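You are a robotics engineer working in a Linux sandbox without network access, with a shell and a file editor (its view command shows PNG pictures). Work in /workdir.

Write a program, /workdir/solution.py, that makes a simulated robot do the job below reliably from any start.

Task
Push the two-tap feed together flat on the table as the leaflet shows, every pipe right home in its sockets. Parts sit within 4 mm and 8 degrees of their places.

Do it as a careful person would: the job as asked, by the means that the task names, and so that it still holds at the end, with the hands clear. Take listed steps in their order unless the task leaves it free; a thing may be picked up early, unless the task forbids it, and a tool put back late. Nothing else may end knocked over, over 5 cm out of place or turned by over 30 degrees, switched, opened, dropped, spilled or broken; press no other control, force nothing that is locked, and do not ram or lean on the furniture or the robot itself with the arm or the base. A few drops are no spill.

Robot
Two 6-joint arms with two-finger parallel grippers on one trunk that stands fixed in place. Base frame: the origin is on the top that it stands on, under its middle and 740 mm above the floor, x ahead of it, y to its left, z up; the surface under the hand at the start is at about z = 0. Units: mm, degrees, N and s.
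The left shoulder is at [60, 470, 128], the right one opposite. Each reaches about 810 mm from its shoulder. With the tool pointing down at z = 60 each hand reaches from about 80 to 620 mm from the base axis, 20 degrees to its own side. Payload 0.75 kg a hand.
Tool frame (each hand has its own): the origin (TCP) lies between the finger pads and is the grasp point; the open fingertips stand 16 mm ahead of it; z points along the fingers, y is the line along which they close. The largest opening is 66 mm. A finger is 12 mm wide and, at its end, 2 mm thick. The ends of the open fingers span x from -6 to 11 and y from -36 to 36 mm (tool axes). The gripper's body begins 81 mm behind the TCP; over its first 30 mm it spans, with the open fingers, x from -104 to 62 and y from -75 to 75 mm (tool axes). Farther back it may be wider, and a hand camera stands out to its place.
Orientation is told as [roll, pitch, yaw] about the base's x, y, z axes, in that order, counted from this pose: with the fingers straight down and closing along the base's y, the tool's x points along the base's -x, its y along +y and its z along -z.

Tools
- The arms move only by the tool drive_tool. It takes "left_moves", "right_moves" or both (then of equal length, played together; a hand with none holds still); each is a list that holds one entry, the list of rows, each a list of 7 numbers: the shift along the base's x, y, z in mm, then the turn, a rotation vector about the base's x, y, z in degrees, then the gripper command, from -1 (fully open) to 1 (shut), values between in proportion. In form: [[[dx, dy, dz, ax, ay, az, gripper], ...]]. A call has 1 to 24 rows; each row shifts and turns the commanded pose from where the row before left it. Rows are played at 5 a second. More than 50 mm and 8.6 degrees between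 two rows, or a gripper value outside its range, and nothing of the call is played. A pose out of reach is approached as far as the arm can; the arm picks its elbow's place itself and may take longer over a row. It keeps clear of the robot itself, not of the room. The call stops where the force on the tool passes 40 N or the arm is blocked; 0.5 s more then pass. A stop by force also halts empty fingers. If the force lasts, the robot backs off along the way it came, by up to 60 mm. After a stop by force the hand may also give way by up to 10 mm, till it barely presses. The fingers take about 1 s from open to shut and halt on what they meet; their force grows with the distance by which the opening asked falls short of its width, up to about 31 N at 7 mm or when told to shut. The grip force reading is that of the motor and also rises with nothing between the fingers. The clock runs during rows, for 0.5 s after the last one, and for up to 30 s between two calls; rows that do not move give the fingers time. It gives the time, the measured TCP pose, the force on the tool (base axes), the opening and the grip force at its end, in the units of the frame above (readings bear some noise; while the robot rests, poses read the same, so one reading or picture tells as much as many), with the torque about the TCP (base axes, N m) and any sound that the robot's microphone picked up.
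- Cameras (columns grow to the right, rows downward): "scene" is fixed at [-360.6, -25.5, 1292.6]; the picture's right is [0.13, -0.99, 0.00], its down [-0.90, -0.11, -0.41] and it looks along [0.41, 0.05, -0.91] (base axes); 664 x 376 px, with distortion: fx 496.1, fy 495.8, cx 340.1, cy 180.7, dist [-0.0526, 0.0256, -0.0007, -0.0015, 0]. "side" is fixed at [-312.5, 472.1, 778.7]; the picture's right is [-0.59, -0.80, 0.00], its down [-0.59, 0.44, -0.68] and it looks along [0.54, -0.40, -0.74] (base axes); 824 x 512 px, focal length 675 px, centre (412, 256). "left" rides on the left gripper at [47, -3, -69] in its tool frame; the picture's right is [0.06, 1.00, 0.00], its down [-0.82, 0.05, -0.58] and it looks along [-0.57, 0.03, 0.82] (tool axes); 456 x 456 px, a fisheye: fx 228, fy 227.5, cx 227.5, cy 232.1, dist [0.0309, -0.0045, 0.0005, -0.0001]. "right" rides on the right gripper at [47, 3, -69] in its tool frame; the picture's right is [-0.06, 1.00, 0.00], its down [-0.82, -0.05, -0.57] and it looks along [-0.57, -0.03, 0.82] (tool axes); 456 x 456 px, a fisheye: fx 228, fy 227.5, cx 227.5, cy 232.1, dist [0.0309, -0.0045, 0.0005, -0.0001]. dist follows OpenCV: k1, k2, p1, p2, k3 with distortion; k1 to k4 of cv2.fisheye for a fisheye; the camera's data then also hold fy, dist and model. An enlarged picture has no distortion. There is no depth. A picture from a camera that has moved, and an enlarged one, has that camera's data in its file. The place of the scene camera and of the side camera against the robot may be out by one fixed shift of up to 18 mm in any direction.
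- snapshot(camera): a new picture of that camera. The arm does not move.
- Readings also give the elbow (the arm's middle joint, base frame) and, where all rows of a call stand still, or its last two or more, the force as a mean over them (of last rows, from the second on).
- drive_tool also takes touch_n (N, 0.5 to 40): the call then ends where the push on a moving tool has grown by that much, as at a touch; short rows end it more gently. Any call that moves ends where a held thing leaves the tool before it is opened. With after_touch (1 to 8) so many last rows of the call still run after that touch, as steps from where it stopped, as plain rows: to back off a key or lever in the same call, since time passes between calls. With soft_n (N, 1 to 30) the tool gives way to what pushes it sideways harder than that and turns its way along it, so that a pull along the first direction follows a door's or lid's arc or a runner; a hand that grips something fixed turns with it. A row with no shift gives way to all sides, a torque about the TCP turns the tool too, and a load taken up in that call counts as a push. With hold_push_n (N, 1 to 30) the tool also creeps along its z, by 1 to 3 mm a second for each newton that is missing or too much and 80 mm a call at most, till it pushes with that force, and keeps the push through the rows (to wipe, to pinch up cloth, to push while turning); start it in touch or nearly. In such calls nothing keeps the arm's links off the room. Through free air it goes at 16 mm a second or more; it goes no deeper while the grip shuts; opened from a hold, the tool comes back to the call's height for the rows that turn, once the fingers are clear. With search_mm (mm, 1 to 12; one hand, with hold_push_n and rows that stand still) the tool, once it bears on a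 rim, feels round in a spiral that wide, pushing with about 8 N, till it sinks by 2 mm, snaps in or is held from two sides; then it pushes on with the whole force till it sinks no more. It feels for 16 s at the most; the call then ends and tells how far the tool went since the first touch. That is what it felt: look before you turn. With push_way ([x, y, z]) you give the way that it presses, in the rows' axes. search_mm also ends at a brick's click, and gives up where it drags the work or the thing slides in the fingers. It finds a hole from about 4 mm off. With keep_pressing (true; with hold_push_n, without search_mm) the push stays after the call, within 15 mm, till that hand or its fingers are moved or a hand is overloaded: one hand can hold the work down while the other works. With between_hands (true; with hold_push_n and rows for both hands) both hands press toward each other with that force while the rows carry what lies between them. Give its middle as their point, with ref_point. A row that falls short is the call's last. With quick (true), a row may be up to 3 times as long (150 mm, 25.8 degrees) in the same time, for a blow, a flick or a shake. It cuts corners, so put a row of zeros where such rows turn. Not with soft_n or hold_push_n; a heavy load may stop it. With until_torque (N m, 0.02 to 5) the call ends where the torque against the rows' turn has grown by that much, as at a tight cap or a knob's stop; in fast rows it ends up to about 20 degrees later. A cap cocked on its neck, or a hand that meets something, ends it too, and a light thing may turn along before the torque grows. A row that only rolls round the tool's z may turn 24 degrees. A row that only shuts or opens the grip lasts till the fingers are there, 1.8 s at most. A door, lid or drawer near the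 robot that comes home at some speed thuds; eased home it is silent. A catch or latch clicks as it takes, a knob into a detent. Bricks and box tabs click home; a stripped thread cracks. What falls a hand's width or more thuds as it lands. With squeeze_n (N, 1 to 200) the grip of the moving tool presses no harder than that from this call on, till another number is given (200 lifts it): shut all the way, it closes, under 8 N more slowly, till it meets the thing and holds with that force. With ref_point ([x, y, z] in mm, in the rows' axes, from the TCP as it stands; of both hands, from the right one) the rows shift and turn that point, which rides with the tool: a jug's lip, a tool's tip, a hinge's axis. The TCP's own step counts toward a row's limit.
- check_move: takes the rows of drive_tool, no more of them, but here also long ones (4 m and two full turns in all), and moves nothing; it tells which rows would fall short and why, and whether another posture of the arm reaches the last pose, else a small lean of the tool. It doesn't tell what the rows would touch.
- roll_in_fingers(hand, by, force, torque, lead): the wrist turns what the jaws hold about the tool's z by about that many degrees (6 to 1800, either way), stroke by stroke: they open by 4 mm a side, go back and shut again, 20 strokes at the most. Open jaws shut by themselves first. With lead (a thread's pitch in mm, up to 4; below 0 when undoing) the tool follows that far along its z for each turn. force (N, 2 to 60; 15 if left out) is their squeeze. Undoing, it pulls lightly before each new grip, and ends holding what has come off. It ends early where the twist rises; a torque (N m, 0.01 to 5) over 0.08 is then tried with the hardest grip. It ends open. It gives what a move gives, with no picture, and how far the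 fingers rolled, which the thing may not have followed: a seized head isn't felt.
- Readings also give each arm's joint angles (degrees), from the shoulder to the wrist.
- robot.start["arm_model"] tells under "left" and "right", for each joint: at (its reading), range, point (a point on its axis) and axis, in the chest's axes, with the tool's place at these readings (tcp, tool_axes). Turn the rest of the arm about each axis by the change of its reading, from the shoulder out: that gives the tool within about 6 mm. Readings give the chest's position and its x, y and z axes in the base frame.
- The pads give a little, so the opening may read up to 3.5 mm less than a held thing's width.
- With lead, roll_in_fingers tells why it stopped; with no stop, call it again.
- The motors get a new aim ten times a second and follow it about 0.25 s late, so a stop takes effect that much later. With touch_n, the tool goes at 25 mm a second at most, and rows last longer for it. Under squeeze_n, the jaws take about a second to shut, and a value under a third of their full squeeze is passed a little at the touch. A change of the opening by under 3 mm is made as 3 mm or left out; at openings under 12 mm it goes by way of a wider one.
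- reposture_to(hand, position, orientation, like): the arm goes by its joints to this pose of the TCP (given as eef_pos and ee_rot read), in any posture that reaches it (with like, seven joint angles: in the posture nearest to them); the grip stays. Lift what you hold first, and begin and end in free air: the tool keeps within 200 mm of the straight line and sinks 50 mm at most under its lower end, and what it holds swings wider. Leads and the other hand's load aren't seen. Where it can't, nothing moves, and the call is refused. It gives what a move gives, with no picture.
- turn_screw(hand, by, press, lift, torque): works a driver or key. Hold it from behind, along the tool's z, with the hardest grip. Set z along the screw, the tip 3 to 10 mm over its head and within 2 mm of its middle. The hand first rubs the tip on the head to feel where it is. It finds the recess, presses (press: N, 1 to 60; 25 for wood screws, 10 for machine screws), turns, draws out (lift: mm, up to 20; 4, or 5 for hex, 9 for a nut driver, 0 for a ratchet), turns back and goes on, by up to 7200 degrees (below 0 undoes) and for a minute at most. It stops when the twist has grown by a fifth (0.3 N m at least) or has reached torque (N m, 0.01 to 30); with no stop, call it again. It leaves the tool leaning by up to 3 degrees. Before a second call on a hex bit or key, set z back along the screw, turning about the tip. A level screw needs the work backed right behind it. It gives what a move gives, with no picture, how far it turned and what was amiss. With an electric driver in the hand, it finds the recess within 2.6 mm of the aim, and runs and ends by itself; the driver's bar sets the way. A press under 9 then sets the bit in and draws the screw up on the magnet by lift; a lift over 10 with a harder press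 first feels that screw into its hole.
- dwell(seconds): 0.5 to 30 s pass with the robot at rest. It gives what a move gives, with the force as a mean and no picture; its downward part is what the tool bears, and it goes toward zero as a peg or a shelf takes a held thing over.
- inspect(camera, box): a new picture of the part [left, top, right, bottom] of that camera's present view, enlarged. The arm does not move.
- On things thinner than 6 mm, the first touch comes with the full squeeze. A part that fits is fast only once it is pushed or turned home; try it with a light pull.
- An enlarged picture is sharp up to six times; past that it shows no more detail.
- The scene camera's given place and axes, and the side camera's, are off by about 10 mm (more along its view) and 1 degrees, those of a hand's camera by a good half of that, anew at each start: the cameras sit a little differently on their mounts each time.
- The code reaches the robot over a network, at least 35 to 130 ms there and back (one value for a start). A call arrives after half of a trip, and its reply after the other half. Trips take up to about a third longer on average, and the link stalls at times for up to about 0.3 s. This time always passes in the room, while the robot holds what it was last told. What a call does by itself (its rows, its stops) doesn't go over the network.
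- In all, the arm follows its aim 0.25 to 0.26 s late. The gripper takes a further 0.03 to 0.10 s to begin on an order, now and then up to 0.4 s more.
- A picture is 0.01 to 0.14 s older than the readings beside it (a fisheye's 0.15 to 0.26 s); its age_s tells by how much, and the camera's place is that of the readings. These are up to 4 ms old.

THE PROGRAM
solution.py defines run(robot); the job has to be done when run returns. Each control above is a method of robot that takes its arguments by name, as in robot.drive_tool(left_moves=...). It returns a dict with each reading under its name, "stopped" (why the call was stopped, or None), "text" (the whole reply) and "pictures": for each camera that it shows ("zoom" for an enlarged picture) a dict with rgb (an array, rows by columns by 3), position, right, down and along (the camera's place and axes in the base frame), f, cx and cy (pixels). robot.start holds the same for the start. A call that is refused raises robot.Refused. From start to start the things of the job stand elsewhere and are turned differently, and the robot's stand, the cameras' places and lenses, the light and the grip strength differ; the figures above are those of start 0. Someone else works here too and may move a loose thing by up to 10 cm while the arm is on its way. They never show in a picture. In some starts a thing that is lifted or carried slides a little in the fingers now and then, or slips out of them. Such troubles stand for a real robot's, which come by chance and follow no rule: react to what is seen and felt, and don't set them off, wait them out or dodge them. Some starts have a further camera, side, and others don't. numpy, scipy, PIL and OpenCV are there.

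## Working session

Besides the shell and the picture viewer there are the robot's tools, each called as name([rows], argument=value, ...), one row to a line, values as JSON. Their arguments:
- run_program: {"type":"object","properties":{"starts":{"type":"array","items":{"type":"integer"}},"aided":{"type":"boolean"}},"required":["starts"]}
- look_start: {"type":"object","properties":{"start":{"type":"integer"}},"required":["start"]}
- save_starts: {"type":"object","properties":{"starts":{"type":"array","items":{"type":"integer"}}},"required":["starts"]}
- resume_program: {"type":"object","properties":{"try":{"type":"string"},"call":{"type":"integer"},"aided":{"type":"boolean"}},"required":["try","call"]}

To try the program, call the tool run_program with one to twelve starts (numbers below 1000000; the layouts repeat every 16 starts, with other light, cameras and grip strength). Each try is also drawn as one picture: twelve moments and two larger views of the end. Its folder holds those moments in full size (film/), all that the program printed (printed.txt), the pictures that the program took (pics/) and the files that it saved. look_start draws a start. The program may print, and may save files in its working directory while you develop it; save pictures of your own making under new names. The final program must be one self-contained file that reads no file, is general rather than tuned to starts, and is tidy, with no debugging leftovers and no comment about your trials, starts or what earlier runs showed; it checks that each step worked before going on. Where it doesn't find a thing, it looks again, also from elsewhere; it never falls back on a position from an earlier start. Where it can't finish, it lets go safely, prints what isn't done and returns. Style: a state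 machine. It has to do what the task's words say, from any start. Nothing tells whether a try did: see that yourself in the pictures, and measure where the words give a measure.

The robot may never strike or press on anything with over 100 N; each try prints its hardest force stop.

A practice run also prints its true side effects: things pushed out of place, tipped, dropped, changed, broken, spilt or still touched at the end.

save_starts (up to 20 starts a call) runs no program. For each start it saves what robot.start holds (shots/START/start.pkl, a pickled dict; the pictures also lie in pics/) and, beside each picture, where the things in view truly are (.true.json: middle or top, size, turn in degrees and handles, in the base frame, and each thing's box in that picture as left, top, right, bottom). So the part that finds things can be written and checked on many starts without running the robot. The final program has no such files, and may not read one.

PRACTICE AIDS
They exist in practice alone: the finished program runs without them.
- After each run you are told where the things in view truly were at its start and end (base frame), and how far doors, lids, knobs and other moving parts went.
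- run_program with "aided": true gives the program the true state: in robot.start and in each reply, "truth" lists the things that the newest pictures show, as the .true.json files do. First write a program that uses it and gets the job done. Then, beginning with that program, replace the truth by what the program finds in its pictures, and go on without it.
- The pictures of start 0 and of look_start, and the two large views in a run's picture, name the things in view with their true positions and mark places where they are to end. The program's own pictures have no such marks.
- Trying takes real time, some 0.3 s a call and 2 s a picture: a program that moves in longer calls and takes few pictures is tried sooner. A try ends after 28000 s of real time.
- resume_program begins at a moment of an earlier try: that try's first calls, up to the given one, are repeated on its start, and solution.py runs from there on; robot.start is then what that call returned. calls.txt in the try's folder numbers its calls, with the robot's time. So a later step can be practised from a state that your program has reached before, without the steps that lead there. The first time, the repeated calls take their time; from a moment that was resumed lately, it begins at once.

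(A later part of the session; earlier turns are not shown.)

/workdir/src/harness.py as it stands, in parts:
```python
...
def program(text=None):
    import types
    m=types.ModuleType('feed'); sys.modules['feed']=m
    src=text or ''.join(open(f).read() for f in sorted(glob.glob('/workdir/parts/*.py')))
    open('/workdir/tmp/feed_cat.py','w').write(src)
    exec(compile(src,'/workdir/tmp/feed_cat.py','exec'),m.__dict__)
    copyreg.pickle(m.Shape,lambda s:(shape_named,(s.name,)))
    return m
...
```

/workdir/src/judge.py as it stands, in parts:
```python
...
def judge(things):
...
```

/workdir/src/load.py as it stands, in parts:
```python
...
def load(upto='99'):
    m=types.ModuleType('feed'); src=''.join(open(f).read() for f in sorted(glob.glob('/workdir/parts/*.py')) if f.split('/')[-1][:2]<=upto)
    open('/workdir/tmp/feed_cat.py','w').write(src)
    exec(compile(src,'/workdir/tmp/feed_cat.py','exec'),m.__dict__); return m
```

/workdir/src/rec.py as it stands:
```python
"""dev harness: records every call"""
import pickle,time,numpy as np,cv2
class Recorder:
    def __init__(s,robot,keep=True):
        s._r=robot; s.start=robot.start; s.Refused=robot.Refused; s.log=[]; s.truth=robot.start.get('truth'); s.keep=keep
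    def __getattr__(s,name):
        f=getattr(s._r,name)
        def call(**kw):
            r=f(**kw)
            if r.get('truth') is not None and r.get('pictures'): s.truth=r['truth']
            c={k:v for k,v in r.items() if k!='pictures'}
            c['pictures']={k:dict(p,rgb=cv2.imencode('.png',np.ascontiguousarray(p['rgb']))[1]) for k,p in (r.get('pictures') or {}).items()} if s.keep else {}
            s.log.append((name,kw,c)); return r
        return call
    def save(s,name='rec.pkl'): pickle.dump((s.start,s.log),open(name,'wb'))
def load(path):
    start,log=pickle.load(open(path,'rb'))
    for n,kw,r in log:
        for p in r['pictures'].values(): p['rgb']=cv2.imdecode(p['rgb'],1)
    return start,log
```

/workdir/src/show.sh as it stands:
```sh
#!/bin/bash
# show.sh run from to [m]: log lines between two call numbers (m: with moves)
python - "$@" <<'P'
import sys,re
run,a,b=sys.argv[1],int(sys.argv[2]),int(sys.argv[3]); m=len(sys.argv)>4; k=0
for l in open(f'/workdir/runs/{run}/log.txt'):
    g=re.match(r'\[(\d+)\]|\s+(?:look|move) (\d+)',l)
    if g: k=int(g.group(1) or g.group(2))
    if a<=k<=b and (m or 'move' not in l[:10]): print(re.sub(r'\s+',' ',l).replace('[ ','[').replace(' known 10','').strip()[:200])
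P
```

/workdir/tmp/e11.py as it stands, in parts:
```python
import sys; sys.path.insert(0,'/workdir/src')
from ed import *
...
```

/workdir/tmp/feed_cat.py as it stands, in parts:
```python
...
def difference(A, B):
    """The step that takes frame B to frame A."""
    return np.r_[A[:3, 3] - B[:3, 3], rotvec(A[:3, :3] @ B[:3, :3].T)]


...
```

run_program(starts=[29,30,31,1013,2002,3008])

```text
start 29: the program ran to its end; ended at 1245 s after 711 calls; force stops 0; side effects: none; picture: runs/031_start29/film.png
truly, at the start (base frame, mm): feed tee middle [324.0, -167.0, 16.0], turned -44.0 degrees; long pipe middle [304.0, 116.0, 13.0], turned -106.0 degrees; feed elbow middle [283.0, -14.0, 16.0], turned -132.0 degrees; short pipe middle [187.0, -236.0, 13.0], turned -73.0 degrees; brass-ended socket middle [90.0, -140.0, 16.0], turned -116.0 degrees; long pipe middle [194.0, 228.0, 13.0], turned -117.0 degrees; feed elbow middle [57.0, 268.0, 16.0], turned -62.0 degrees; short pipe middle [226.0, -306.0, 13.0], turned -75.0 degrees; brass-ended socket middle [96.0, -244.0, 16.0], turned -116.0 degrees; short pipe middle [16.0, -179.0, 13.0], turned -175.0 degrees; two-tap feed leaflet middle [520.0, -135.0, 133.0], turned -93.0 degrees; duct tape middle [538.0, -550.0, 24.0], turned -90.0 degrees
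truly, at the end (base frame, mm): feed tee middle [200.0, 8.0, 16.0], turned -92.0 degrees; long pipe middle [182.0, -60.0, 16.0], turned 178.0 degrees; feed elbow middle [165.0, -112.0, 16.0], turned 88.0 degrees; short pipe middle [239.0, 6.0, 16.0], turned 88.0 degrees; brass-ended socket middle [91.0, -123.0, 16.0], turned 88.0 degrees; long pipe middle [187.0, 77.0, 16.0], turned -3.0 degrees; feed elbow middle [174.0, 131.0, 16.0], turned 178.0 degrees; short pipe middle [126.0, -125.0, 16.0], turned 87.0 degrees; brass-ended socket middle [102.0, 148.0, 16.0], turned 87.0 degrees; short pipe middle [137.0, 147.0, 16.0], turned -176.0 degrees; two-tap feed leaflet middle [520.0, -135.0, 133.0], turned -93.0 degrees; folding rule middle [538.0, 420.0, 17.0], turned -78.0 degrees; duct tape middle [538.0, -550.0, 24.0], turned -90.0 degrees
Setback: a move was cut short: right hand out of reach, approached as far as the arm can
The feed is together.
END 1207s calls 711 setbacks 1 nudges 3 known 10 tee [186.6   3. ] -92.5  le 1.5(-1.5,1.1,-0.2) re 0.6(0.6,-0.2,-0.2) ls 0.3(-1.6,0.8,-0.2) rs 1.1(-0.5,-1.4,-0.4) bp 1.0(-0.0,1.0,0.2)

start 30: the program ran to its end; ended at 428 s after 216 calls; force stops 0; side effects: br arm is still touched; picture: runs/031_start30/film.png
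truly, at the start (base frame, mm): feed tee middle [205.0, 27.0, 16.0], turned -131.0 degrees; long pipe middle [265.0, 132.0, 13.0], turned -97.0 degrees; feed elbow middle [189.0, -92.0, 16.0], turned -75.0 degrees; short pipe middle [246.0, -250.0, 13.0], turned -94.0 degrees; brass-ended socket middle [241.0, -174.0, 16.0], turned -55.0 degrees; long pipe middle [211.0, 198.0, 13.0], turned -92.0 degrees; feed elbow middle [236.0, 335.0, 16.0], turned 127.0 degrees; short pipe middle [243.0, -352.0, 13.0], turned -101.0 degrees; brass-ended socket middle [154.0, -242.0, 16.0], turned -101.0 degrees; short pipe middle [49.0, -222.0, 13.0], turned -123.0 degrees; two-tap feed leaflet middle [515.0, -95.0, 133.0], turned -85.0 degrees; folding rule middle [538.0, 420.0, 17.0], turned -78.0 degrees
truly, at the end (base frame, mm): feed tee middle [159.0, 3.0, 16.0], turned -90.0 degrees; long pipe middle [265.0, 132.0, 13.0], turned -97.0 degrees; feed elbow middle [325.0, -103.0, 16.0], turned -77.0 degrees; short pipe middle [246.0, -250.0, 13.0], turned -94.0 degrees; brass-ended socket middle [241.0, -174.0, 16.0], turned -55.0 degrees; long pipe middle [149.0, 141.0, 73.0], turned -1.0 degrees; feed elbow middle [236.0, 335.0, 16.0], turned 127.0 degrees; short pipe middle [243.0, -352.0, 13.0], turned -101.0 degrees; brass-ended socket middle [154.0, -242.0, 16.0], turned -101.0 degrees; short pipe middle [49.0, -222.0, 13.0], turned -123.0 degrees; two-tap feed leaflet middle [515.0, -95.0, 133.0], turned -85.0 degrees; duct tape middle [538.0, -550.0, 24.0], turned -90.0 degrees
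Setback: the tee is not where it was
Traceback (most recent call last):
ValueError: matmul: Input operand 0 does not have enough dimensions (has 0, gufunc core with signature (n?,k),(k,m?)->(n?,m?) requires 1)
END 223s calls 216 setbacks 1 nudges 0 known 9

start 31: the program ran to its end; ended at 1222 s after 713 calls; force stops 0; side effects: none; picture: runs/031_start31/film.png
truly, at the start (base frame, mm): feed tee middle [322.0, -193.0, 16.0], turned -155.0 degrees; long pipe middle [241.0, 60.0, 13.0], turned -116.0 degrees; feed elbow middle [91.0, 82.0, 16.0], turned 2.0 degrees; short pipe middle [230.0, -282.0, 13.0], turned -95.0 degrees; brass-ended socket middle [89.0, -222.0, 16.0], turned -104.0 degrees; long pipe middle [277.0, 261.0, 13.0], turned -66.0 degrees; feed elbow middle [163.0, -108.0, 16.0], turned -63.0 degrees; short pipe middle [319.0, -309.0, 13.0], turned -95.0 degrees; brass-ended socket middle [177.0, -346.0, 16.0], turned -78.0 degrees; short pipe middle [6.0, -171.0, 13.0], turned -146.0 degrees; folding rule middle [538.0, 420.0, 17.0], turned -78.0 degrees; duct tape middle [538.0, -550.0, 24.0], turned -90.0 degrees; two-tap feed leaflet middle [524.0, -65.0, 133.0], turned -95.0 degrees
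truly, at the end (base frame, mm): feed tee middle [209.0, -1.0, 16.0], turned -95.0 degrees; long pipe middle [188.0, -68.0, 16.0], turned 176.0 degrees; feed elbow middle [190.0, 123.0, 16.0], turned 174.0 degrees; short pipe middle [249.0, -5.0, 16.0], turned -95.0 degrees; brass-ended socket middle [119.0, 144.0, 16.0], turned 84.0 degrees; long pipe middle [200.0, 69.0, 16.0], turned 174.0 degrees; feed elbow middle [169.0, -119.0, 16.0], turned 86.0 degrees; short pipe middle [129.0, -131.0, 16.0], turned 85.0 degrees; brass-ended socket middle [94.0, -128.0, 16.0], turned 85.0 degrees; short pipe middle [154.0, 141.0, 16.0], turned -152.0 degrees; folding rule middle [538.0, 420.0, 17.0], turned -78.0 degrees; two-tap feed leaflet middle [524.0, -65.0, 133.0], turned -95.0 degrees; duct tape middle [538.0, -550.0, 24.0], turned -90.0 degrees
The feed is together.
END 1107s calls 713 setbacks 0 nudges 3 known 10 tee [197.7  -2.5] -95.5  le 0.1(-0.1,0.0,0.0) re 1.0(1.0,2.1,0.9) ls 0.5(0.0,-0.5,0.1) rs 1.2(2.3,0.9,0.9) bp 0.9(0.0,0.9,0.1)

start 1013: the program ran to its end; ended at 1322 s after 776 calls; force stops 0; side effects: none; picture: runs/031_start1013/film.png
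truly, at the start (base frame, mm): feed tee middle [280.0, -262.0, 16.0], turned -104.0 degrees; long pipe middle [115.0, -279.0, 13.0], turned 83.0 degrees; feed elbow middle [231.0, -140.0, 16.0], turned -119.0 degrees; short pipe middle [167.0, 46.0, 13.0], turned 122.0 degrees; brass-ended socket middle [160.0, 117.0, 16.0], turned 86.0 degrees; long pipe middle [-8.0, -291.0, 13.0], turned 91.0 degrees; feed elbow middle [80.0, -195.0, 16.0], turned 146.0 degrees; short pipe middle [-39.0, 224.0, 13.0], turned 100.0 degrees; brass-ended socket middle [180.0, 225.0, 16.0], turned 121.0 degrees; short pipe middle [306.0, 141.0, 13.0], turned 23.0 degrees
truly, at the end (base frame, mm): feed tee middle [214.0, 10.0, 16.0], turned -89.0 degrees; long pipe middle [198.0, 78.0, 16.0], turned -179.0 degrees; feed elbow middle [186.0, -112.0, 16.0], turned 92.0 degrees; short pipe middle [253.0, 11.0, 16.0], turned -90.0 degrees; brass-ended socket middle [113.0, -129.0, 16.0], turned 92.0 degrees; long pipe middle [200.0, -58.0, 16.0], turned -179.0 degrees; feed elbow middle [182.0, 130.0, 16.0], turned -178.0 degrees; short pipe middle [143.0, 145.0, 16.0], turned -87.0 degrees; brass-ended socket middle [107.0, 143.0, 16.0], turned 92.0 degrees; short pipe middle [148.0, -128.0, 16.0], turned 171.0 degrees
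Setback: a move was cut short: right hand out of reach, approached as far as the arm can
The feed is together.
END 1190s calls 776 setbacks 1 nudges 4 known 10 tee [203.4   8. ] -89.4  le 1.1(-1.1,-0.7,0.6) re 0.9(0.9,0.0,0.7) ls 1.1(0.4,-1.8,0.9) rs -0.5(2.2,0.6,1.0) bp 0.7(0.2,0.7,-0.1)

start 2002: the program ran to its end; ended at 1262 s after 688 calls; force stops 0; side effects: none; picture: runs/031_start2002/film.png
truly, at the start (base frame, mm): feed tee middle [109.0, 107.0, 16.0], turned 10.0 degrees; long pipe middle [243.0, 225.0, 13.0], turned -101.0 degrees; feed elbow middle [84.0, 199.0, 16.0], turned -171.0 degrees; short pipe middle [251.0, -153.0, 13.0], turned -98.0 degrees; brass-ended socket middle [153.0, -162.0, 16.0], turned -63.0 degrees; long pipe middle [271.0, 318.0, 13.0], turned -125.0 degrees; feed elbow middle [295.0, 121.0, 16.0], turned -144.0 degrees; short pipe middle [355.0, -244.0, 13.0], turned -117.0 degrees; brass-ended socket middle [91.0, -305.0, 16.0], turned -63.0 degrees; short pipe middle [42.0, -102.0, 13.0], turned -120.0 degrees; two-tap feed leaflet middle [524.0, -83.0, 133.0], turned -95.0 degrees; folding rule middle [538.0, 470.0, 17.0], turned -78.0 degrees
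truly, at the end (base frame, mm): feed tee middle [166.0, 3.0, 16.0], turned -91.0 degrees; long pipe middle [243.0, 225.0, 13.0], turned -101.0 degrees; feed elbow middle [80.0, 255.0, 16.0], turned 98.0 degrees; short pipe middle [251.0, -153.0, 13.0], turned -98.0 degrees; brass-ended socket middle [153.0, -162.0, 16.0], turned -63.0 degrees; long pipe middle [195.0, 298.0, 13.0], turned -60.0 degrees; feed elbow middle [295.0, 121.0, 16.0], turned -144.0 degrees; short pipe middle [355.0, -244.0, 13.0], turned -117.0 degrees; brass-ended socket middle [91.0, -305.0, 16.0], turned -63.0 degrees; short pipe middle [42.0, -102.0, 13.0], turned -120.0 degrees; folding rule middle [538.0, 470.0, 17.0], turned -78.0 degrees; duct tape middle [538.0, -500.0, 24.0], turned -90.0 degrees; two-tap feed leaflet middle [524.0, -83.0, 133.0], turned -95.0 degrees
Setback: the fingers did not get down to the tee
Setback: there is no room for the fingers round the tee
Setback: there is no room for the fingers round the tee
Setback: there is no room for the fingers round the tee
...
Setback: there is no room for the fingers round the tee
Setback: there is no room for the fingers round the tee
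Not done: the left long pipe is not fitted; the right long pipe is not fitted; the left elbow is not fitted; the right elbow is not fitted; the left short pipe is not fitted; the right short pipe is not fitted; the left socket is not fitted; the right socket i
END 841s calls 688 setbacks 31 nudges 0 known 10 tee [152.8   4.2] -91.8

start 3008: the program ran to its end; ended at 1265 s after 765 calls; force stops 0; side effects: none; picture: runs/031_start3008/film.png
truly, at the start (base frame, mm): feed tee middle [64.0, 223.0, 16.0], turned -48.0 degrees; long pipe middle [350.0, 149.0, 13.0], turned -107.0 degrees; feed elbow middle [363.0, 329.0, 16.0], turned -63.0 degrees; short pipe middle [262.0, -229.0, 13.0], turned -74.0 degrees; brass-ended socket middle [248.0, -142.0, 16.0], turned -98.0 degrees; long pipe middle [233.0, 259.0, 13.0], turned -115.0 degrees; feed elbow middle [299.0, 60.0, 16.0], turned 11.0 degrees; short pipe middle [363.0, -237.0, 13.0], turned -126.0 degrees; brass-ended socket middle [107.0, -290.0, 16.0], turned -109.0 degrees; short pipe middle [164.0, -86.0, 13.0], turned -172.0 degrees; two-tap feed leaflet middle [535.0, 70.0, 133.0], turned -91.0 degrees; folding rule middle [538.0, 420.0, 17.0], turned -78.0 degrees
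truly, at the end (base frame, mm): feed tee middle [188.0, -11.0, 16.0], turned -88.0 degrees; long pipe middle [174.0, -80.0, 16.0], turned -179.0 degrees; feed elbow middle [152.0, 108.0, 16.0], turned -177.0 degrees; short pipe middle [227.0, -10.0, 16.0], turned 92.0 degrees; brass-ended socket middle [78.0, 121.0, 17.0], turned 92.0 degrees; long pipe middle [170.0, 56.0, 16.0], turned 2.0 degrees; feed elbow middle [160.0, -134.0, 16.0], turned 92.0 degrees; short pipe middle [122.0, -151.0, 16.0], turned 91.0 degrees; brass-ended socket middle [87.0, -152.0, 16.0], turned 92.0 degrees; short pipe middle [114.0, 122.0, 16.0], turned -100.0 degrees; folding rule middle [538.0, 420.0, 17.0], turned -78.0 degrees; duct tape middle [538.0, -550.0, 24.0], turned -90.0 degrees; two-tap feed leaflet middle [535.0, 70.0, 133.0], turned -91.0 degrees
The feed is together.
END 1163s calls 765 setbacks 0 nudges 8 known 10 tee [173.9  -8.8] -88.0  le 0.2(-0.2,-0.5,0.2) re 1.8(1.8,-0.5,0.2) ls 1.5(-0.1,-2.0,0.1) rs 0.9(2.1,-1.4,0.1) bp 0.9(0.3,0.9,-0.3)
```

```bash
cd /workdir; cat > src/score.py <<'E'
"""score.py: lines 'name teeyaw x y x y ...' with the ten parts' centres in the order of the reply"""
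import sys; sys.path.insert(0,'/workdir/src')
from judge import judge
N=['feed tee','long pipe','feed elbow','short pipe','brass-ended socket','long pipe','feed elbow','short pipe','brass-ended socket','short pipe']
for l in sys.stdin:
    w=l.split()
    if w:
        v=list(map(float,w[1:])); print(w[0],judge([dict(name=n,centre=[v[1+2*i],v[2+2*i],16],yaw=v[0]) for i,n in enumerate(N)]).replace(' z (16, 16)',''))
E
python src/score.py <<'E'
29 -92 200 8 182 -60 165 -112 239 6 91 -123 187 77 174 131 126 -125 102 148 137 147
31 -95 209 -1 188 -68 190 123 249 -5 119 144 200 69 169 -119 129 -131 94 -128 154 141
1013 -89 214 10 198 78 186 -112 253 11 113 -129 200 -58 182 130 143 145 107 143 148 -128
3008 -88 188 -11 174 -80 152 108 227 -10 78 121 170 56 160 -134 122 -151 87 -152 114 122
E
src/show.sh 031_start30 150 220 m | cut -c1-150; tail -30 runs/031_start30/log.txt | grep -A12 Traceback
```

```text
29 TRUE tee-frame max 1.7 best-fit max 1.3 | lp(-0.5,0.1) lp(0.6,-0.1) el(-1.5,0.7) el(0.6,0.2) sp(-0.7,0.7) sp(-0.5,-0.8) sp(0.6,0.1) so(-0.5,1.2) so(-1.3,-0.4)
31 TRUE tee-frame max 1.9 best-fit max 1.3 | lp(-0.9,0.4) lp(0.6,0.4) el(-1.4,1.3) el(0.5,1.4) sp(-0.7,1.3) sp(0.5,0.1) sp(0.5,1.3) so(-0.6,1.7) so(0.5,0.5)
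1013 TRUE tee-frame max 1.4 best-fit max 1.2 | lp(-0.3,0.7) lp(-0.3,0.3) el(-0.0,1.1) el(1.0,0.9) sp(-0.2,-0.1) sp(0.8,0.1) sp(-0.3,0.1) so(1.2,-0.7) so(1.2,0.6)
3008 TRUE tee-frame max 2.8 best-fit max 1.5 | lp(0.4,-0.2) lp(0.5,-0.9) el(0.3,-0.8) el(1.4,-1.3) sp(0.5,-0.8) sp(1.6,-2.3) sp(0.4,0.1) so(0.2,-1.3) so(1.4,-1.9)
look 150 r known 8
move 151 r n=1 miss [-3.5 1.4 2.8 0.4 0.4 0.9] F [1.1 2.2 1. ]
look 152 r known 8
move 153 r n=1 miss [-0.6 3.5 1.3 0.6 -0.4 0.3] F [-0.1 0.1 -0.9]
move 154 l n=1 miss [1.6 5.4 -6.3 0.8 -0.7 0.8] F [-0.1 1.7 -2.6]
look 155 l known 8
move 156 l n=1 miss [-0.5 -4.3 5.2 -1. 0. -1.4] F [-0.3 -1.1 -0.3]
move 157 r n=1 miss [1.4 -0.1 2.9 0.6 -0.5 -0.6] F [0.7 1.7 0.8]
look 158 r known 9
[158] DECIDE (165s)
[158] SEARCH (165s)
move 159 r n=1 miss [0.5 -0.1 -5.4 -0.2 1.9 0.7] F [-1.3 0.8 -1.7]
move 160 l n=1 miss [1.5 4.1 -6.8 1.3 0.2 1. ] F [-0.5 0.5 -0.4]
look 161 l
[161] DECIDE (168s)
[161] CLEAR tee tee right (169s)
[161] CARRY tee elbow right (169s)
move 162 l n=1 miss [0.5 -4. 3.7 -1.4 -0.8 -1.5] F [-1. 0.6 -0.9]
move 165 r n=1 miss [-0.3 -3.6 0. 0.9 2. 0. ] F [1. 0.5 0. ]
look 166 r seen 40/0.38
move 167 r n=1 miss [-0.1 0.7 0.2 0.2 -0.1 -0.1] F [1.5 1.5 0.7]
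move 168 r n=1 miss [-1.1 -1.6 0.2 -0.2 0.2 0.4] F [-1.7 -1.5 -0.5]
move 169 r n=1 miss [-0.5 0.1 -0.4 0.1 -0. -0.1] F [-0.7 -1.7 -0.1]
move 172 r n=1 miss [3.2 0.4 2.2 -0.2 0.1 -0. ] F [-3.3 -4.2 -1.4]
look 173 r seen 52/0.72
move 174 r n=1 miss [-1.3 0.9 -1.9 0.2 -0. 0.1] F [-0.3 0.1 0.1]
move 175 r n=1 miss [0.4 -2. 0.8 0.1 -0.1 -0.2] F [0.3 0.5 -0.5]
look 178 r seen 54/0.62
[178] DECIDE tee elbow right (185s)
[178] CARRY tee tee right (185s)
move 179 r n=1 miss [-4.5 -0.6 1.9 1.2 -1.1 -0. ] F [-2.9 -6.5 -1.6]
look 180 r known 9
Setback: the tee is not where it was
[180] RECOVER tee tee right (187s)
[181] DECIDE tee tee right (187s)
[181] SEARCH tee tee right (187s)
move 183 r n=1 miss [3.6 -0.3 11. -1.2 -0.5 -0.4] F [-1.5 -0.6 0.5]
move 184 l n=1 miss [3.2 1.2 -5.9 1.4 0.3 1.1] F [-1.1 0.2 -0.1]
look 185 l seen 103/0.76
[185] DECIDE tee tee right (191s)
[185] CARRY tee tee right (191s)
move 186 l n=1 miss [-4.4 -4.5 4.3 -1.3 -0.6 -1.5] F [-1. 0.1 -0.4]
move 188 r n=1 miss [2.6 -4.4 -9.5 0.5 1.3 -0. ] F [-1. -4.2 -2.1]
look 189 r seen 43/0.25
move 190 r n=1 miss [-0.4 -0.6 1.9 0. -0.1 0. ] F [-1.8 -5.9 -0.6]
look 191 r seen 49/0.33
move 192 r n=1 miss [0.5 1.2 -0.7 0.1 -0. 0. ] F [0.6 0.9 0.4]
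move 193 r n=1 miss [0.2 -1.3 -0.2 0. -0.1 0. ] F [-0.4 -0.6 -0.5]
move 196 r n=1 miss [1.6 1.3 3. 0.2 0.5 0.1] F [0.3 3.3 -1.1]
look 197 r seen 77/0.73
move 198 r n=1 miss [-1.2 1.3 3.8 0.5 0.1 0. ] F [0.5 1.1 -0.7]
move 199 r n=1 miss [-0.9 -3.5 0.2 -0.4 0. 0.2] F [-1. -4.1 -0.2]
move 200 r n=1 miss [0.2 1.2 -0.8 0. -0. -0.2] F [-1.2 -2.1 -0.7]
look 203 r seen 117/0.73
[203] DECIDE tee tee right (208s)
[203] FETCH left long pipe long pipe left (208s)
move 206 r n=1 miss [2.2 -0.6 8.2 -1.2 -1. -0.2] F [0. 0.4 1.3]
move 207 l n=1 miss [0.7 4.7 -7.6 -2. 0.9 1.4] F [-2. 2.6 -0.9]
look 208 l seen 89/0.79 known 9
move 209 l n=1 miss [2. 1.3 1.5 0.2 -0.2 -0.2] F [-1.7 1.3 -1.4]
move 210 l n=1 miss [-0.9 -2.3 1.4 -0.2 -0.1 -0.3] F [0. -0.2 0.2]
move 211 l n=1 miss [0. -0.2 -1.2 0. 0.1 0.2] F [0.5 0.1 -0.3]
move 215 l n=3 miss [-1.1 -0.7 2.2 2.1 -0.5 0.4] F [0. -0.4 -3.4]
Traceback (most recent call last):
File "/workdir/src/harness.py", line 72, in run
else: F.run(R)
~~~~~^^^
File "/workdir/tmp/feed_cat.py", line 1699, in run
job.run(job.decide)
~~~~~~~^^^^^^^^^^^^
File "/workdir/tmp/feed_cat.py", line 1326, in run
state = state()
File "/workdir/src/harness.py", line 38, in g
return f(self)
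File "/workdir/tmp/feed_cat.py", line 1495, in fetch
self.rig.carry_to(arm, above(self.origin @ step.backed_off(step.depth + LEAD_IN) @ inverse(part.local)))
~~~~~~~~~~~~~~~~~^^^^^^^^^^^^^^^^^^^^^^^^^^^^^^^^^^^^^^^^^^^^^^^^^^^^^^^^^^^^^^^^^^^^^^^^^^^^^^^^^^^^^^^
File "/workdir/tmp/feed_cat.py", line 1285, in carry_to
self.look(arm)
~~~~~~~~~^^^^^
File "/workdir/src/harness.py", line 52, in look2
if job.joint and job.joint.part is job.part and job.part.arm: s+=' '+joint_text(job.joint)+' z %.1f'%job.joint.frames()[1][2,3]+' par %d/%.2f'%(job.jo
~~~~~~~~~~^^^^^^^^^^^
File "/workdir/src/harness.py", line 20, in joint_text
d,o,t=j.state(); return 'depth %.1f off %s turn %s'%(d,o,t)
~~~~~~~^^
File "/workdir/tmp/feed_cat.py", line 682, in state
own, other = self.frames()
~~~~~~~~~~~^^
File "/workdir/tmp/feed_cat.py", line 678, in frames
return self.part.T @ self.part.shape.ports[self.port], self.parent.T @ self.parent.shape.ports[self.parent_port]
~~~~~~~~~~~~~~^~~~~~~~~~~~~~~~~~~~~~~~~~~~~~~~~~~~~~~~~~~
ValueError: matmul: Input operand 0 does not have enough dimensions (has 0, gufunc core with signature (n?,k),(k,m?)->(n?,m?) requires 1)

END 223s calls 216 setbacks 1 nudges 0 known 9
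```

```bash
cd /workdir; n=$(grep -n "did not get down" runs/031_start2002/log.txt | head -1 | cut -d: -f1); sed -n "$((n-25)),$((n+25))p" runs/031_start2002/log.txt | sed 's/  */ /g' | cut -c1-150; for s in 29 1013; do grep -B6 -A3 "out of reach" runs/031_start$s/log.txt | sed 's/  */ /g' | cut -c1-150; done
```

```text
 look 72 l seen 68/0.68 known 10
 move 73 l n=1 miss [-0.8 1.2 1.9 -0. -0.2 -0. ] F [ 0.3 0.1 -1. ]
 move 74 l n=1 miss [ 0.4 0.1 -0.2 -0.2 0.1 0. ] F [-0.6 0.9 -1.5]
 move 77 l n=1 miss [-0.9 -1.3 2.1 -1. 1.3 0.4] F [-0.3 -1.6 -0.4]
 look 78 l seen 43/0.66 known 10
 move 79 l n=1 miss [ 0.5 3.3 -0.4 0.6 0.1 -0.3] F [ 0.3 -0.3 -0.7]
 move 80 l n=1 miss [-1.1 1.4 0.8 -0.2 -0.1 -0.3] F [-0.4 0.8 8.1]
 look 83 l seen 63/0.64 known 10
[83] DECIDE left long pipe elbow left (100s) tee [150.5 2.5] -91.4 
[83] FETCH left long pipe long pipe left (100s) 
 move 84 l n=1 miss [ -1. -0.8 -10.3 0.9 0.5 0.4] F [-0.8 1.6 -0.6]
 look 85 l seen 81/0.71 known 10
 move 86 l n=1 miss [-0.5 -1.5 2.2 -0.1 -0.1 -0.5] F [ 0.7 -0.9 -1.4]
 move 87 l n=1 miss [-0.6 1.1 1.2 0.1 -0.1 0.1] F [ 1.5 -0.6 0.6]
 move 88 l n=1 miss [-0.6 0.5 -1.3 -0.1 0.1 -0.2] F [-1.4 1. -1. ]
 move 89 l n=1 miss [ 0.5 -0.2 0.3 0. -0.1 0.3] F [ 0.9 -0.3 -0.9]
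 move 93 l n=3 miss [ 1.4 -2.5 4.5 1. -0.9 0.2] F [-0.2 -0.5 -0.2]
 look 94 l seen 77/0.90 depth -36.4 off [-1.6 0. 57.8] turn [ 4.1 -0.1 1.5] z 16.0 par 40/0.82 known 10
[94] HOLD left long pipe long pipe left (112s) 
 move 95 r n=1 miss [ 5. -6.6 -4.8 -1.1 -0.2 -1. ] F [ 0.1 0. -0.4]
 look 96 r seen 0/0.00 depth -38.2 off [-1.4 0. 57.5] turn [ 4.2 -0.1 1.7] z 16.0 par 125/0.91 known 10
 move 97 r n=1 miss [ 1.3 -0.4 -1.8 -0.2 -0.2 -0.5] F [ 0.4 0.1 -1.2]
 move 98 r n=1 miss [ 0.9 -0.6 1.2 0.1 -0.4 -0.1] F [ 0.2 0.5 -1.1]
 move 99 r n=1 miss [-0.4 -1.3 -1. -0.3 0.2 -0.2] F [-0.5 -1.4 -0.3]
 move 100 r n=1 miss [ 1.2 3.3 2.3 0.7 -0.2 -0.3] F [0.7 1.7 0.5]
Setback: the fingers did not get down to the tee
[100] RECOVER left long pipe long pipe left (119s) 
[102] LAY_DOWN left long pipe long pipe left (121s) 
 move 103 r n=1 miss [-3.9 8. 4.2 2. -0.2 2.5] F [ 0.6 -0.2 0.3]
 move 104 l n=3 miss [-2.3 -4.3 -0.4 -3.2 -0.6 0.3] F [ 0.6 0.1 -0.4]
 look 105 l seen 86/1.00 known 10
 move 106 l n=1 miss [-0.8 -0.3 1.1 0.1 -0. -0.2] F [ 0.6 0.8 -0.6]
 move 107 l n=1 miss [-0.2 -0.9 -0.1 -0. 0. 0. ] F [ 0.1 0.2 -0.3]
 look 110 l seen 104/0.91 known 10
[110] DECIDE left long pipe long pipe left (130s) tee [150.7 2.3] -91.8 
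[110] FETCH left long pipe long pipe left (130s) 
 look 111 l seen 103/0.90 known 10
 move 112 l n=1 miss [ 0.3 -2. 0.6 -0.1 0.3 -0.6] F [ 0.4 -0.6 1.3]
 move 113 l n=1 miss [-0.2 1.9 -0.7 0.2 0.1 0.5] F [ 1.3 -0.5 -1.4]
 move 114 l n=1 miss [-0.8 0.2 -1. 0.1 0. -0.1] F [ 0.5 -0.2 -2.5]
 move 117 l n=3 miss [-2.6 -1.1 -3.8 2.4 0. -0.2] F [ 0.5 0.7 -1.7]
 look 118 l seen 77/0.90 depth -37.0 off [-5.9 0.2 53.1] turn [ 2.4 -0.1 2.1] z 16.0 par 40/0.74 known 10
[118] HOLD left long pipe long pipe left (138s) 
 move 119 r n=1 miss [ 4.6 -6.2 -4.6 -1.4 -0.1 -1.2] F [-0.4 -0.2 0.2]
 look 120 r seen 0/0.00 depth -38.1 off [-5.2 0.1 52.9] turn [ 2.4 -0.1 2.1] z 16.0 par 124/0.91 known 10
Setback: there is no room for the fingers round the tee
[120] RECOVER left long pipe long pipe left (141s) 
[121] LAY_DOWN left long pipe long pipe left (142s) 
 move 122 r n=1 miss [-0.7 6.7 3.2 1.5 -0.3 2. ] F [-1.9 -0.9 -1.6]
 move 123 l n=3 miss [-0.3 -5.9 3. -3.9 -1.4 0.5] F [ 0.7 -0.4 0.7]
 look 124 l seen 86/1.00 known 10
[50] DECIDE (56s) 
[50] SEARCH (56s) 
 move 51 r n=1 miss [-1.7 0.5 3.6 -0.6 0.4 0.2] F [-0.5 -1.2 1. ]
 move 52 l n=1 miss [-1.9 2.3 -0.9 0.1 -0.1 0. ] F [-0.2 0.4 -0.5]
 look 53 l known 9
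 move 54 l n=1 miss [ 1.3 -0.3 7.3 1.6 -0.4 0.1] F [ 0. 0.4 -0.4]
Setback: a move was cut short: right hand out of reach, approached as far as the arm can
[56] RECOVER (67s) 
[56] DECIDE (67s) 
[56] SEARCH (67s) 
 look 189 r seen 91/0.78 known 10
[189] DECIDE right long pipe elbow right (215s) tee [195.5 -2.4] -91.1 llp 0.4(-0.4,-0.0,0.0)
[189] FETCH right long pipe long pipe right (215s) 
 move 190 r n=1 miss [ 0.1 -0. 3.3 -0.2 -1.3 0. ] F [-0.8 -0.8 -0.9]
 look 191 r seen 82/0.73 known 10
 move 192 r n=1 miss [ 1. -0.5 -0.5 -0.3 0.1 -0.1] F [ 1.7 1.8 -1.1]
Setback: a move was cut short: right hand out of reach, approached as far as the arm can
[193] RECOVER right long pipe long pipe right (218s) 
[196] DECIDE right long pipe long pipe right (220s) tee [195.5 -2.4] -91.1 llp 0.4(-0.4,-0.0,0.0)
[196] RELAY right long pipe long pipe (220s) 
```

```bash
cd /workdir; src/show.sh 031_start30 20 150 | cut -c1-100 | tr '\n' ';' | cut -c1-2500; python - <<'E'
import cv2,numpy as np,glob
f=['0165_right','0179_right','0188_right','0207_left']
ims=[cv2.resize(cv2.imread(f'/workdir/runs/031_start30/ov/{n}.jpg'),(640,640),interpolation=cv2.INTER_AREA) for n in f]
cv2.imwrite('/workdir/tmp/v.png',np.vstack([np.hstack(ims[:2]),np.hstack(ims[2:])]))
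E
```

```text
[26] DECIDE (26s);[26] SURVEY (26s);look 27 l known 2;look 29 r known 6;look 31 l known 8;look 33 r known 7;look 36 l known 8;look 39 r known 7;look 41 l known 7;look 43 r known 8;look 45 l;look 47 r known 9;look 49 l known 9;look 51 r known 9;[51] DECIDE (58s);[51] SEARCH (58s);look 54 l known 8;[54] DECIDE (62s);[54] SEARCH (62s);look 56 l known 9;[56] DECIDE (64s);[56] SEARCH (64s);look 60 r known 8;[60] DECIDE (69s);[60] SEARCH (69s);look 63 l known 9;[63] DECIDE (72s);[63] SEARCH (72s);look 66 r known 8;look 68 r known 9;[68] DECIDE (77s);[68] SEARCH (77s);look 71 l known 9;[71] DECIDE (80s);[71] SEARCH (80s);look 74 r known 9;[74] DECIDE (83s);[74] SEARCH (83s);look 77 l known 9;[77] DECIDE (87s);[77] SEARCH (87s);look 80 r known 8;look 82 r known 9;[82] DECIDE (92s);[82] SEARCH (92s);look 85 l known 9;[85] DECIDE (95s);[85] SEARCH (95s);look 88 r known 8;look 90 r known 8;look 92 r known 9;[92] DECIDE (101s);[92] SEARCH (101s);look 95 l known 9;[95] DECIDE (104s);[95] SEARCH (104s);look 98 r known 9;[98] DECIDE (107s);[98] SEARCH (107s);look 101 l known 9;[101] DECIDE (110s);[101] SEARCH (110s);look 104 r known 9;[104] DECIDE (113s);[104] SEARCH (113s);look 107 l known 9;[107] DECIDE (116s);[107] SEARCH (116s);look 110 r known 9;[110] DECIDE (119s);[110] SEARCH (119s);look 113 l known 9;[113] DECIDE (122s);[113] SEARCH (122s);look 116 r known 9;[116] DECIDE (125s);[116] SEARCH (125s);look 119 l known 9;[119] DECIDE (128s);[119] SEARCH (128s);look 122 r known 8;look 124 r known 8;look 126 r known 9;[126] DECIDE (134s);[126] SEARCH (134s);look 129 l known 9;[129] DECIDE (136s);[129] SEARCH (136s);look 132 r known 9;[132] DECIDE (139s);[132] SEARCH (139s);look 135 l known 9;[135] DECIDE (142s);[135] SEARCH (142s);look 138 r known 9;[138] DECIDE (145s);[138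] SEARCH (145s);look 141 l known 9;[141] DECIDE (148s);[141] SEARCH (148s);look 144 r known 8;look 146 r known 8;look 148 r known 8;look 150 r known 8;
```

View /workdir/tmp/v.png

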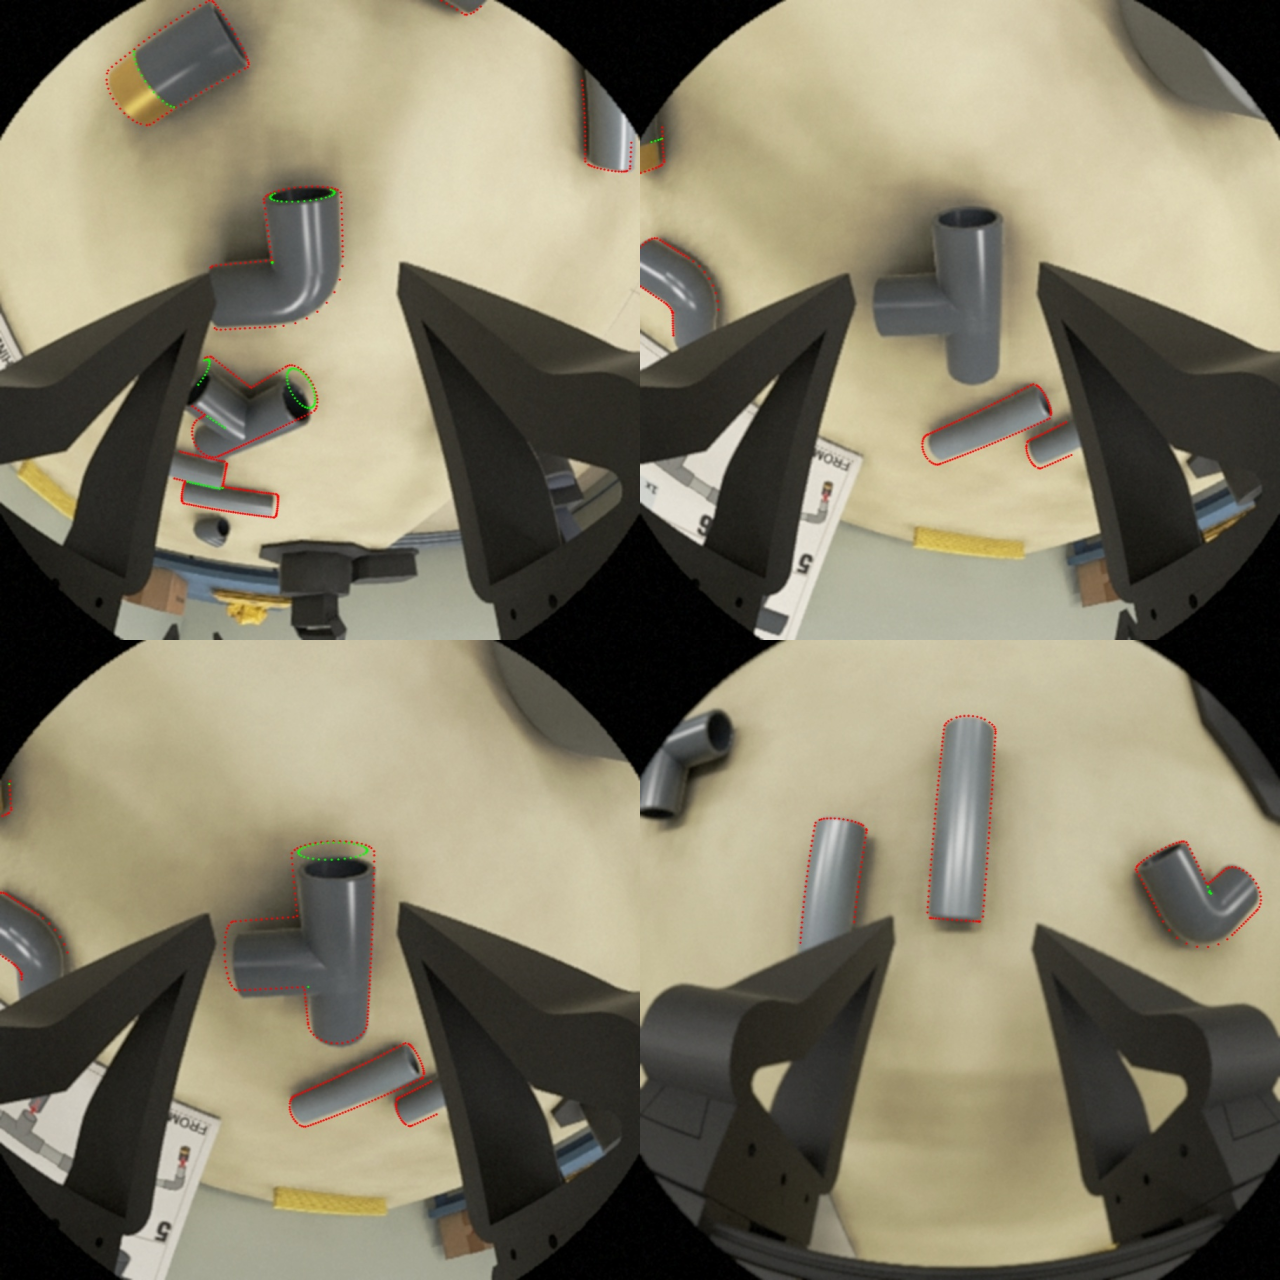

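```bash
cd /workdir; cat > tmp/t2.py <<'E'
import sys,pickle,gzip; sys.path[:0]=['src','tmp']
import harness,numpy as np
F=harness.program(); np.set_printoptions(precision=1,suppress=True,linewidth=200)
for run in sys.argv[1:]:
    P=pickle.load(gzip.open(f'runs/{run}/points.pkl')); print(run)
    for k,name,blob in [[p for p in P if p[0]>=k][0] for k in (45,150)]:
        job=pickle.loads(blob)
        for a in job.arms: print(' ',k,a.name[0],F.difference(a.mount,a.given_mount),a.errors)
E
python tmp/t2.py 031_start30 031_start29 031_start31; python - <<'E'
import cv2,numpy as np,glob
f=sorted(glob.glob('/workdir/runs/031_start30/ov/*.jpg'))[:6]
ims=[cv2.resize(cv2.imread(n),(560,560),interpolation=cv2.INTER_AREA) for n in f]
cv2.imwrite('/workdir/tmp/v.png',np.vstack([np.hstack(ims[0::2]),np.hstack(ims[1::2])]))
E
```

```text
031_start30
  51 l [ 7.5 -1.8 -6.3 -0.1 -0.   0.3] [ 0.4 -0.2 -0.2 -0.4  0.6  1.1  1.3 -2.8 -2.3 -0.7  0.8  0.1]
  51 r [-3.4  4.2  5.6  0.  -0.  -0.1] [ 0.9  0.8 -0.4 -2.8  0.7 -2.  -2.5  8.8 -1.2  0.6 -0.5 -0.1]
  158 l [ 7.5 -1.8 -6.3 -0.1 -0.   0.3] [-0.1 -0.7 -0.  -0.5  0.8  1.3 -4.3 -5.2 -4.3 -0.7 -0.8  1.1]
  158 r [-3.4  4.2  5.6  0.  -0.  -0.1] [  0.3   0.9  -0.5  -3.6   0.3  -3.  -11.3  11.5   1.3  -0.4  -0.4  -0.2]
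031_start29
  50 l [-0.4 -6.2  1.9 -0.1 -0.   0.2] [-0.5 -0.4  0.1  3.2 -0.7  0.3  0.9  3.1  1.3  0.1 -0.2  0.1]
  50 r [-3.8  2.9  2.3  0.1  0.  -0.2] [-0.6 -0.5  0.1  0.7  0.2 -3.4 -0.1 -1.8 -0.4  0.4  0.4 -0.1]
  157 l [-0.4 -6.2  1.9 -0.1 -0.   0.2] [-0.6 -0.1 -0.3  3.3 -0.7 -0.1  1.7  1.   0.7 -0.2 -0.3  0. ]
  157 r [-3.8  2.9  2.3  0.1  0.  -0.2] [-0.7 -0.3 -0.1  0.8  0.2 -3.2 -1.7 -4.8 -0.5  0.2  0.2 -0.1]
031_start31
  50 l [ 0.8  3.4 -4.5  0.1 -0.  -0.2] [ 0.8  0.1 -0.1 -2.6 -0.8  0.3  0.6 -1.   2.1  0.1  0.3  0.2]
  50 r [ 1.3 -4.7  0.3 -0.1 -0.   0.3] [-1.  -0.5 -0.2  2.8 -1.1 -4.4 -1.1 -3.9  0.3 -0.1  0.1 -0.5]
  150 l [ 0.8  3.4 -4.5  0.1 -0.  -0.2] [ 0.8  0.1 -0.3 -2.5 -0.6  0.1  0.2 -2.8 -0.6 -0.   0.3  0.3]
  150 r [ 1.3 -4.7  0.3 -0.1 -0.   0.3] [-0.8 -0.5 -0.2  2.9 -1.1 -4.1 -1.6 -4.5 -0.5 -0.1  0.1 -0.7]
```

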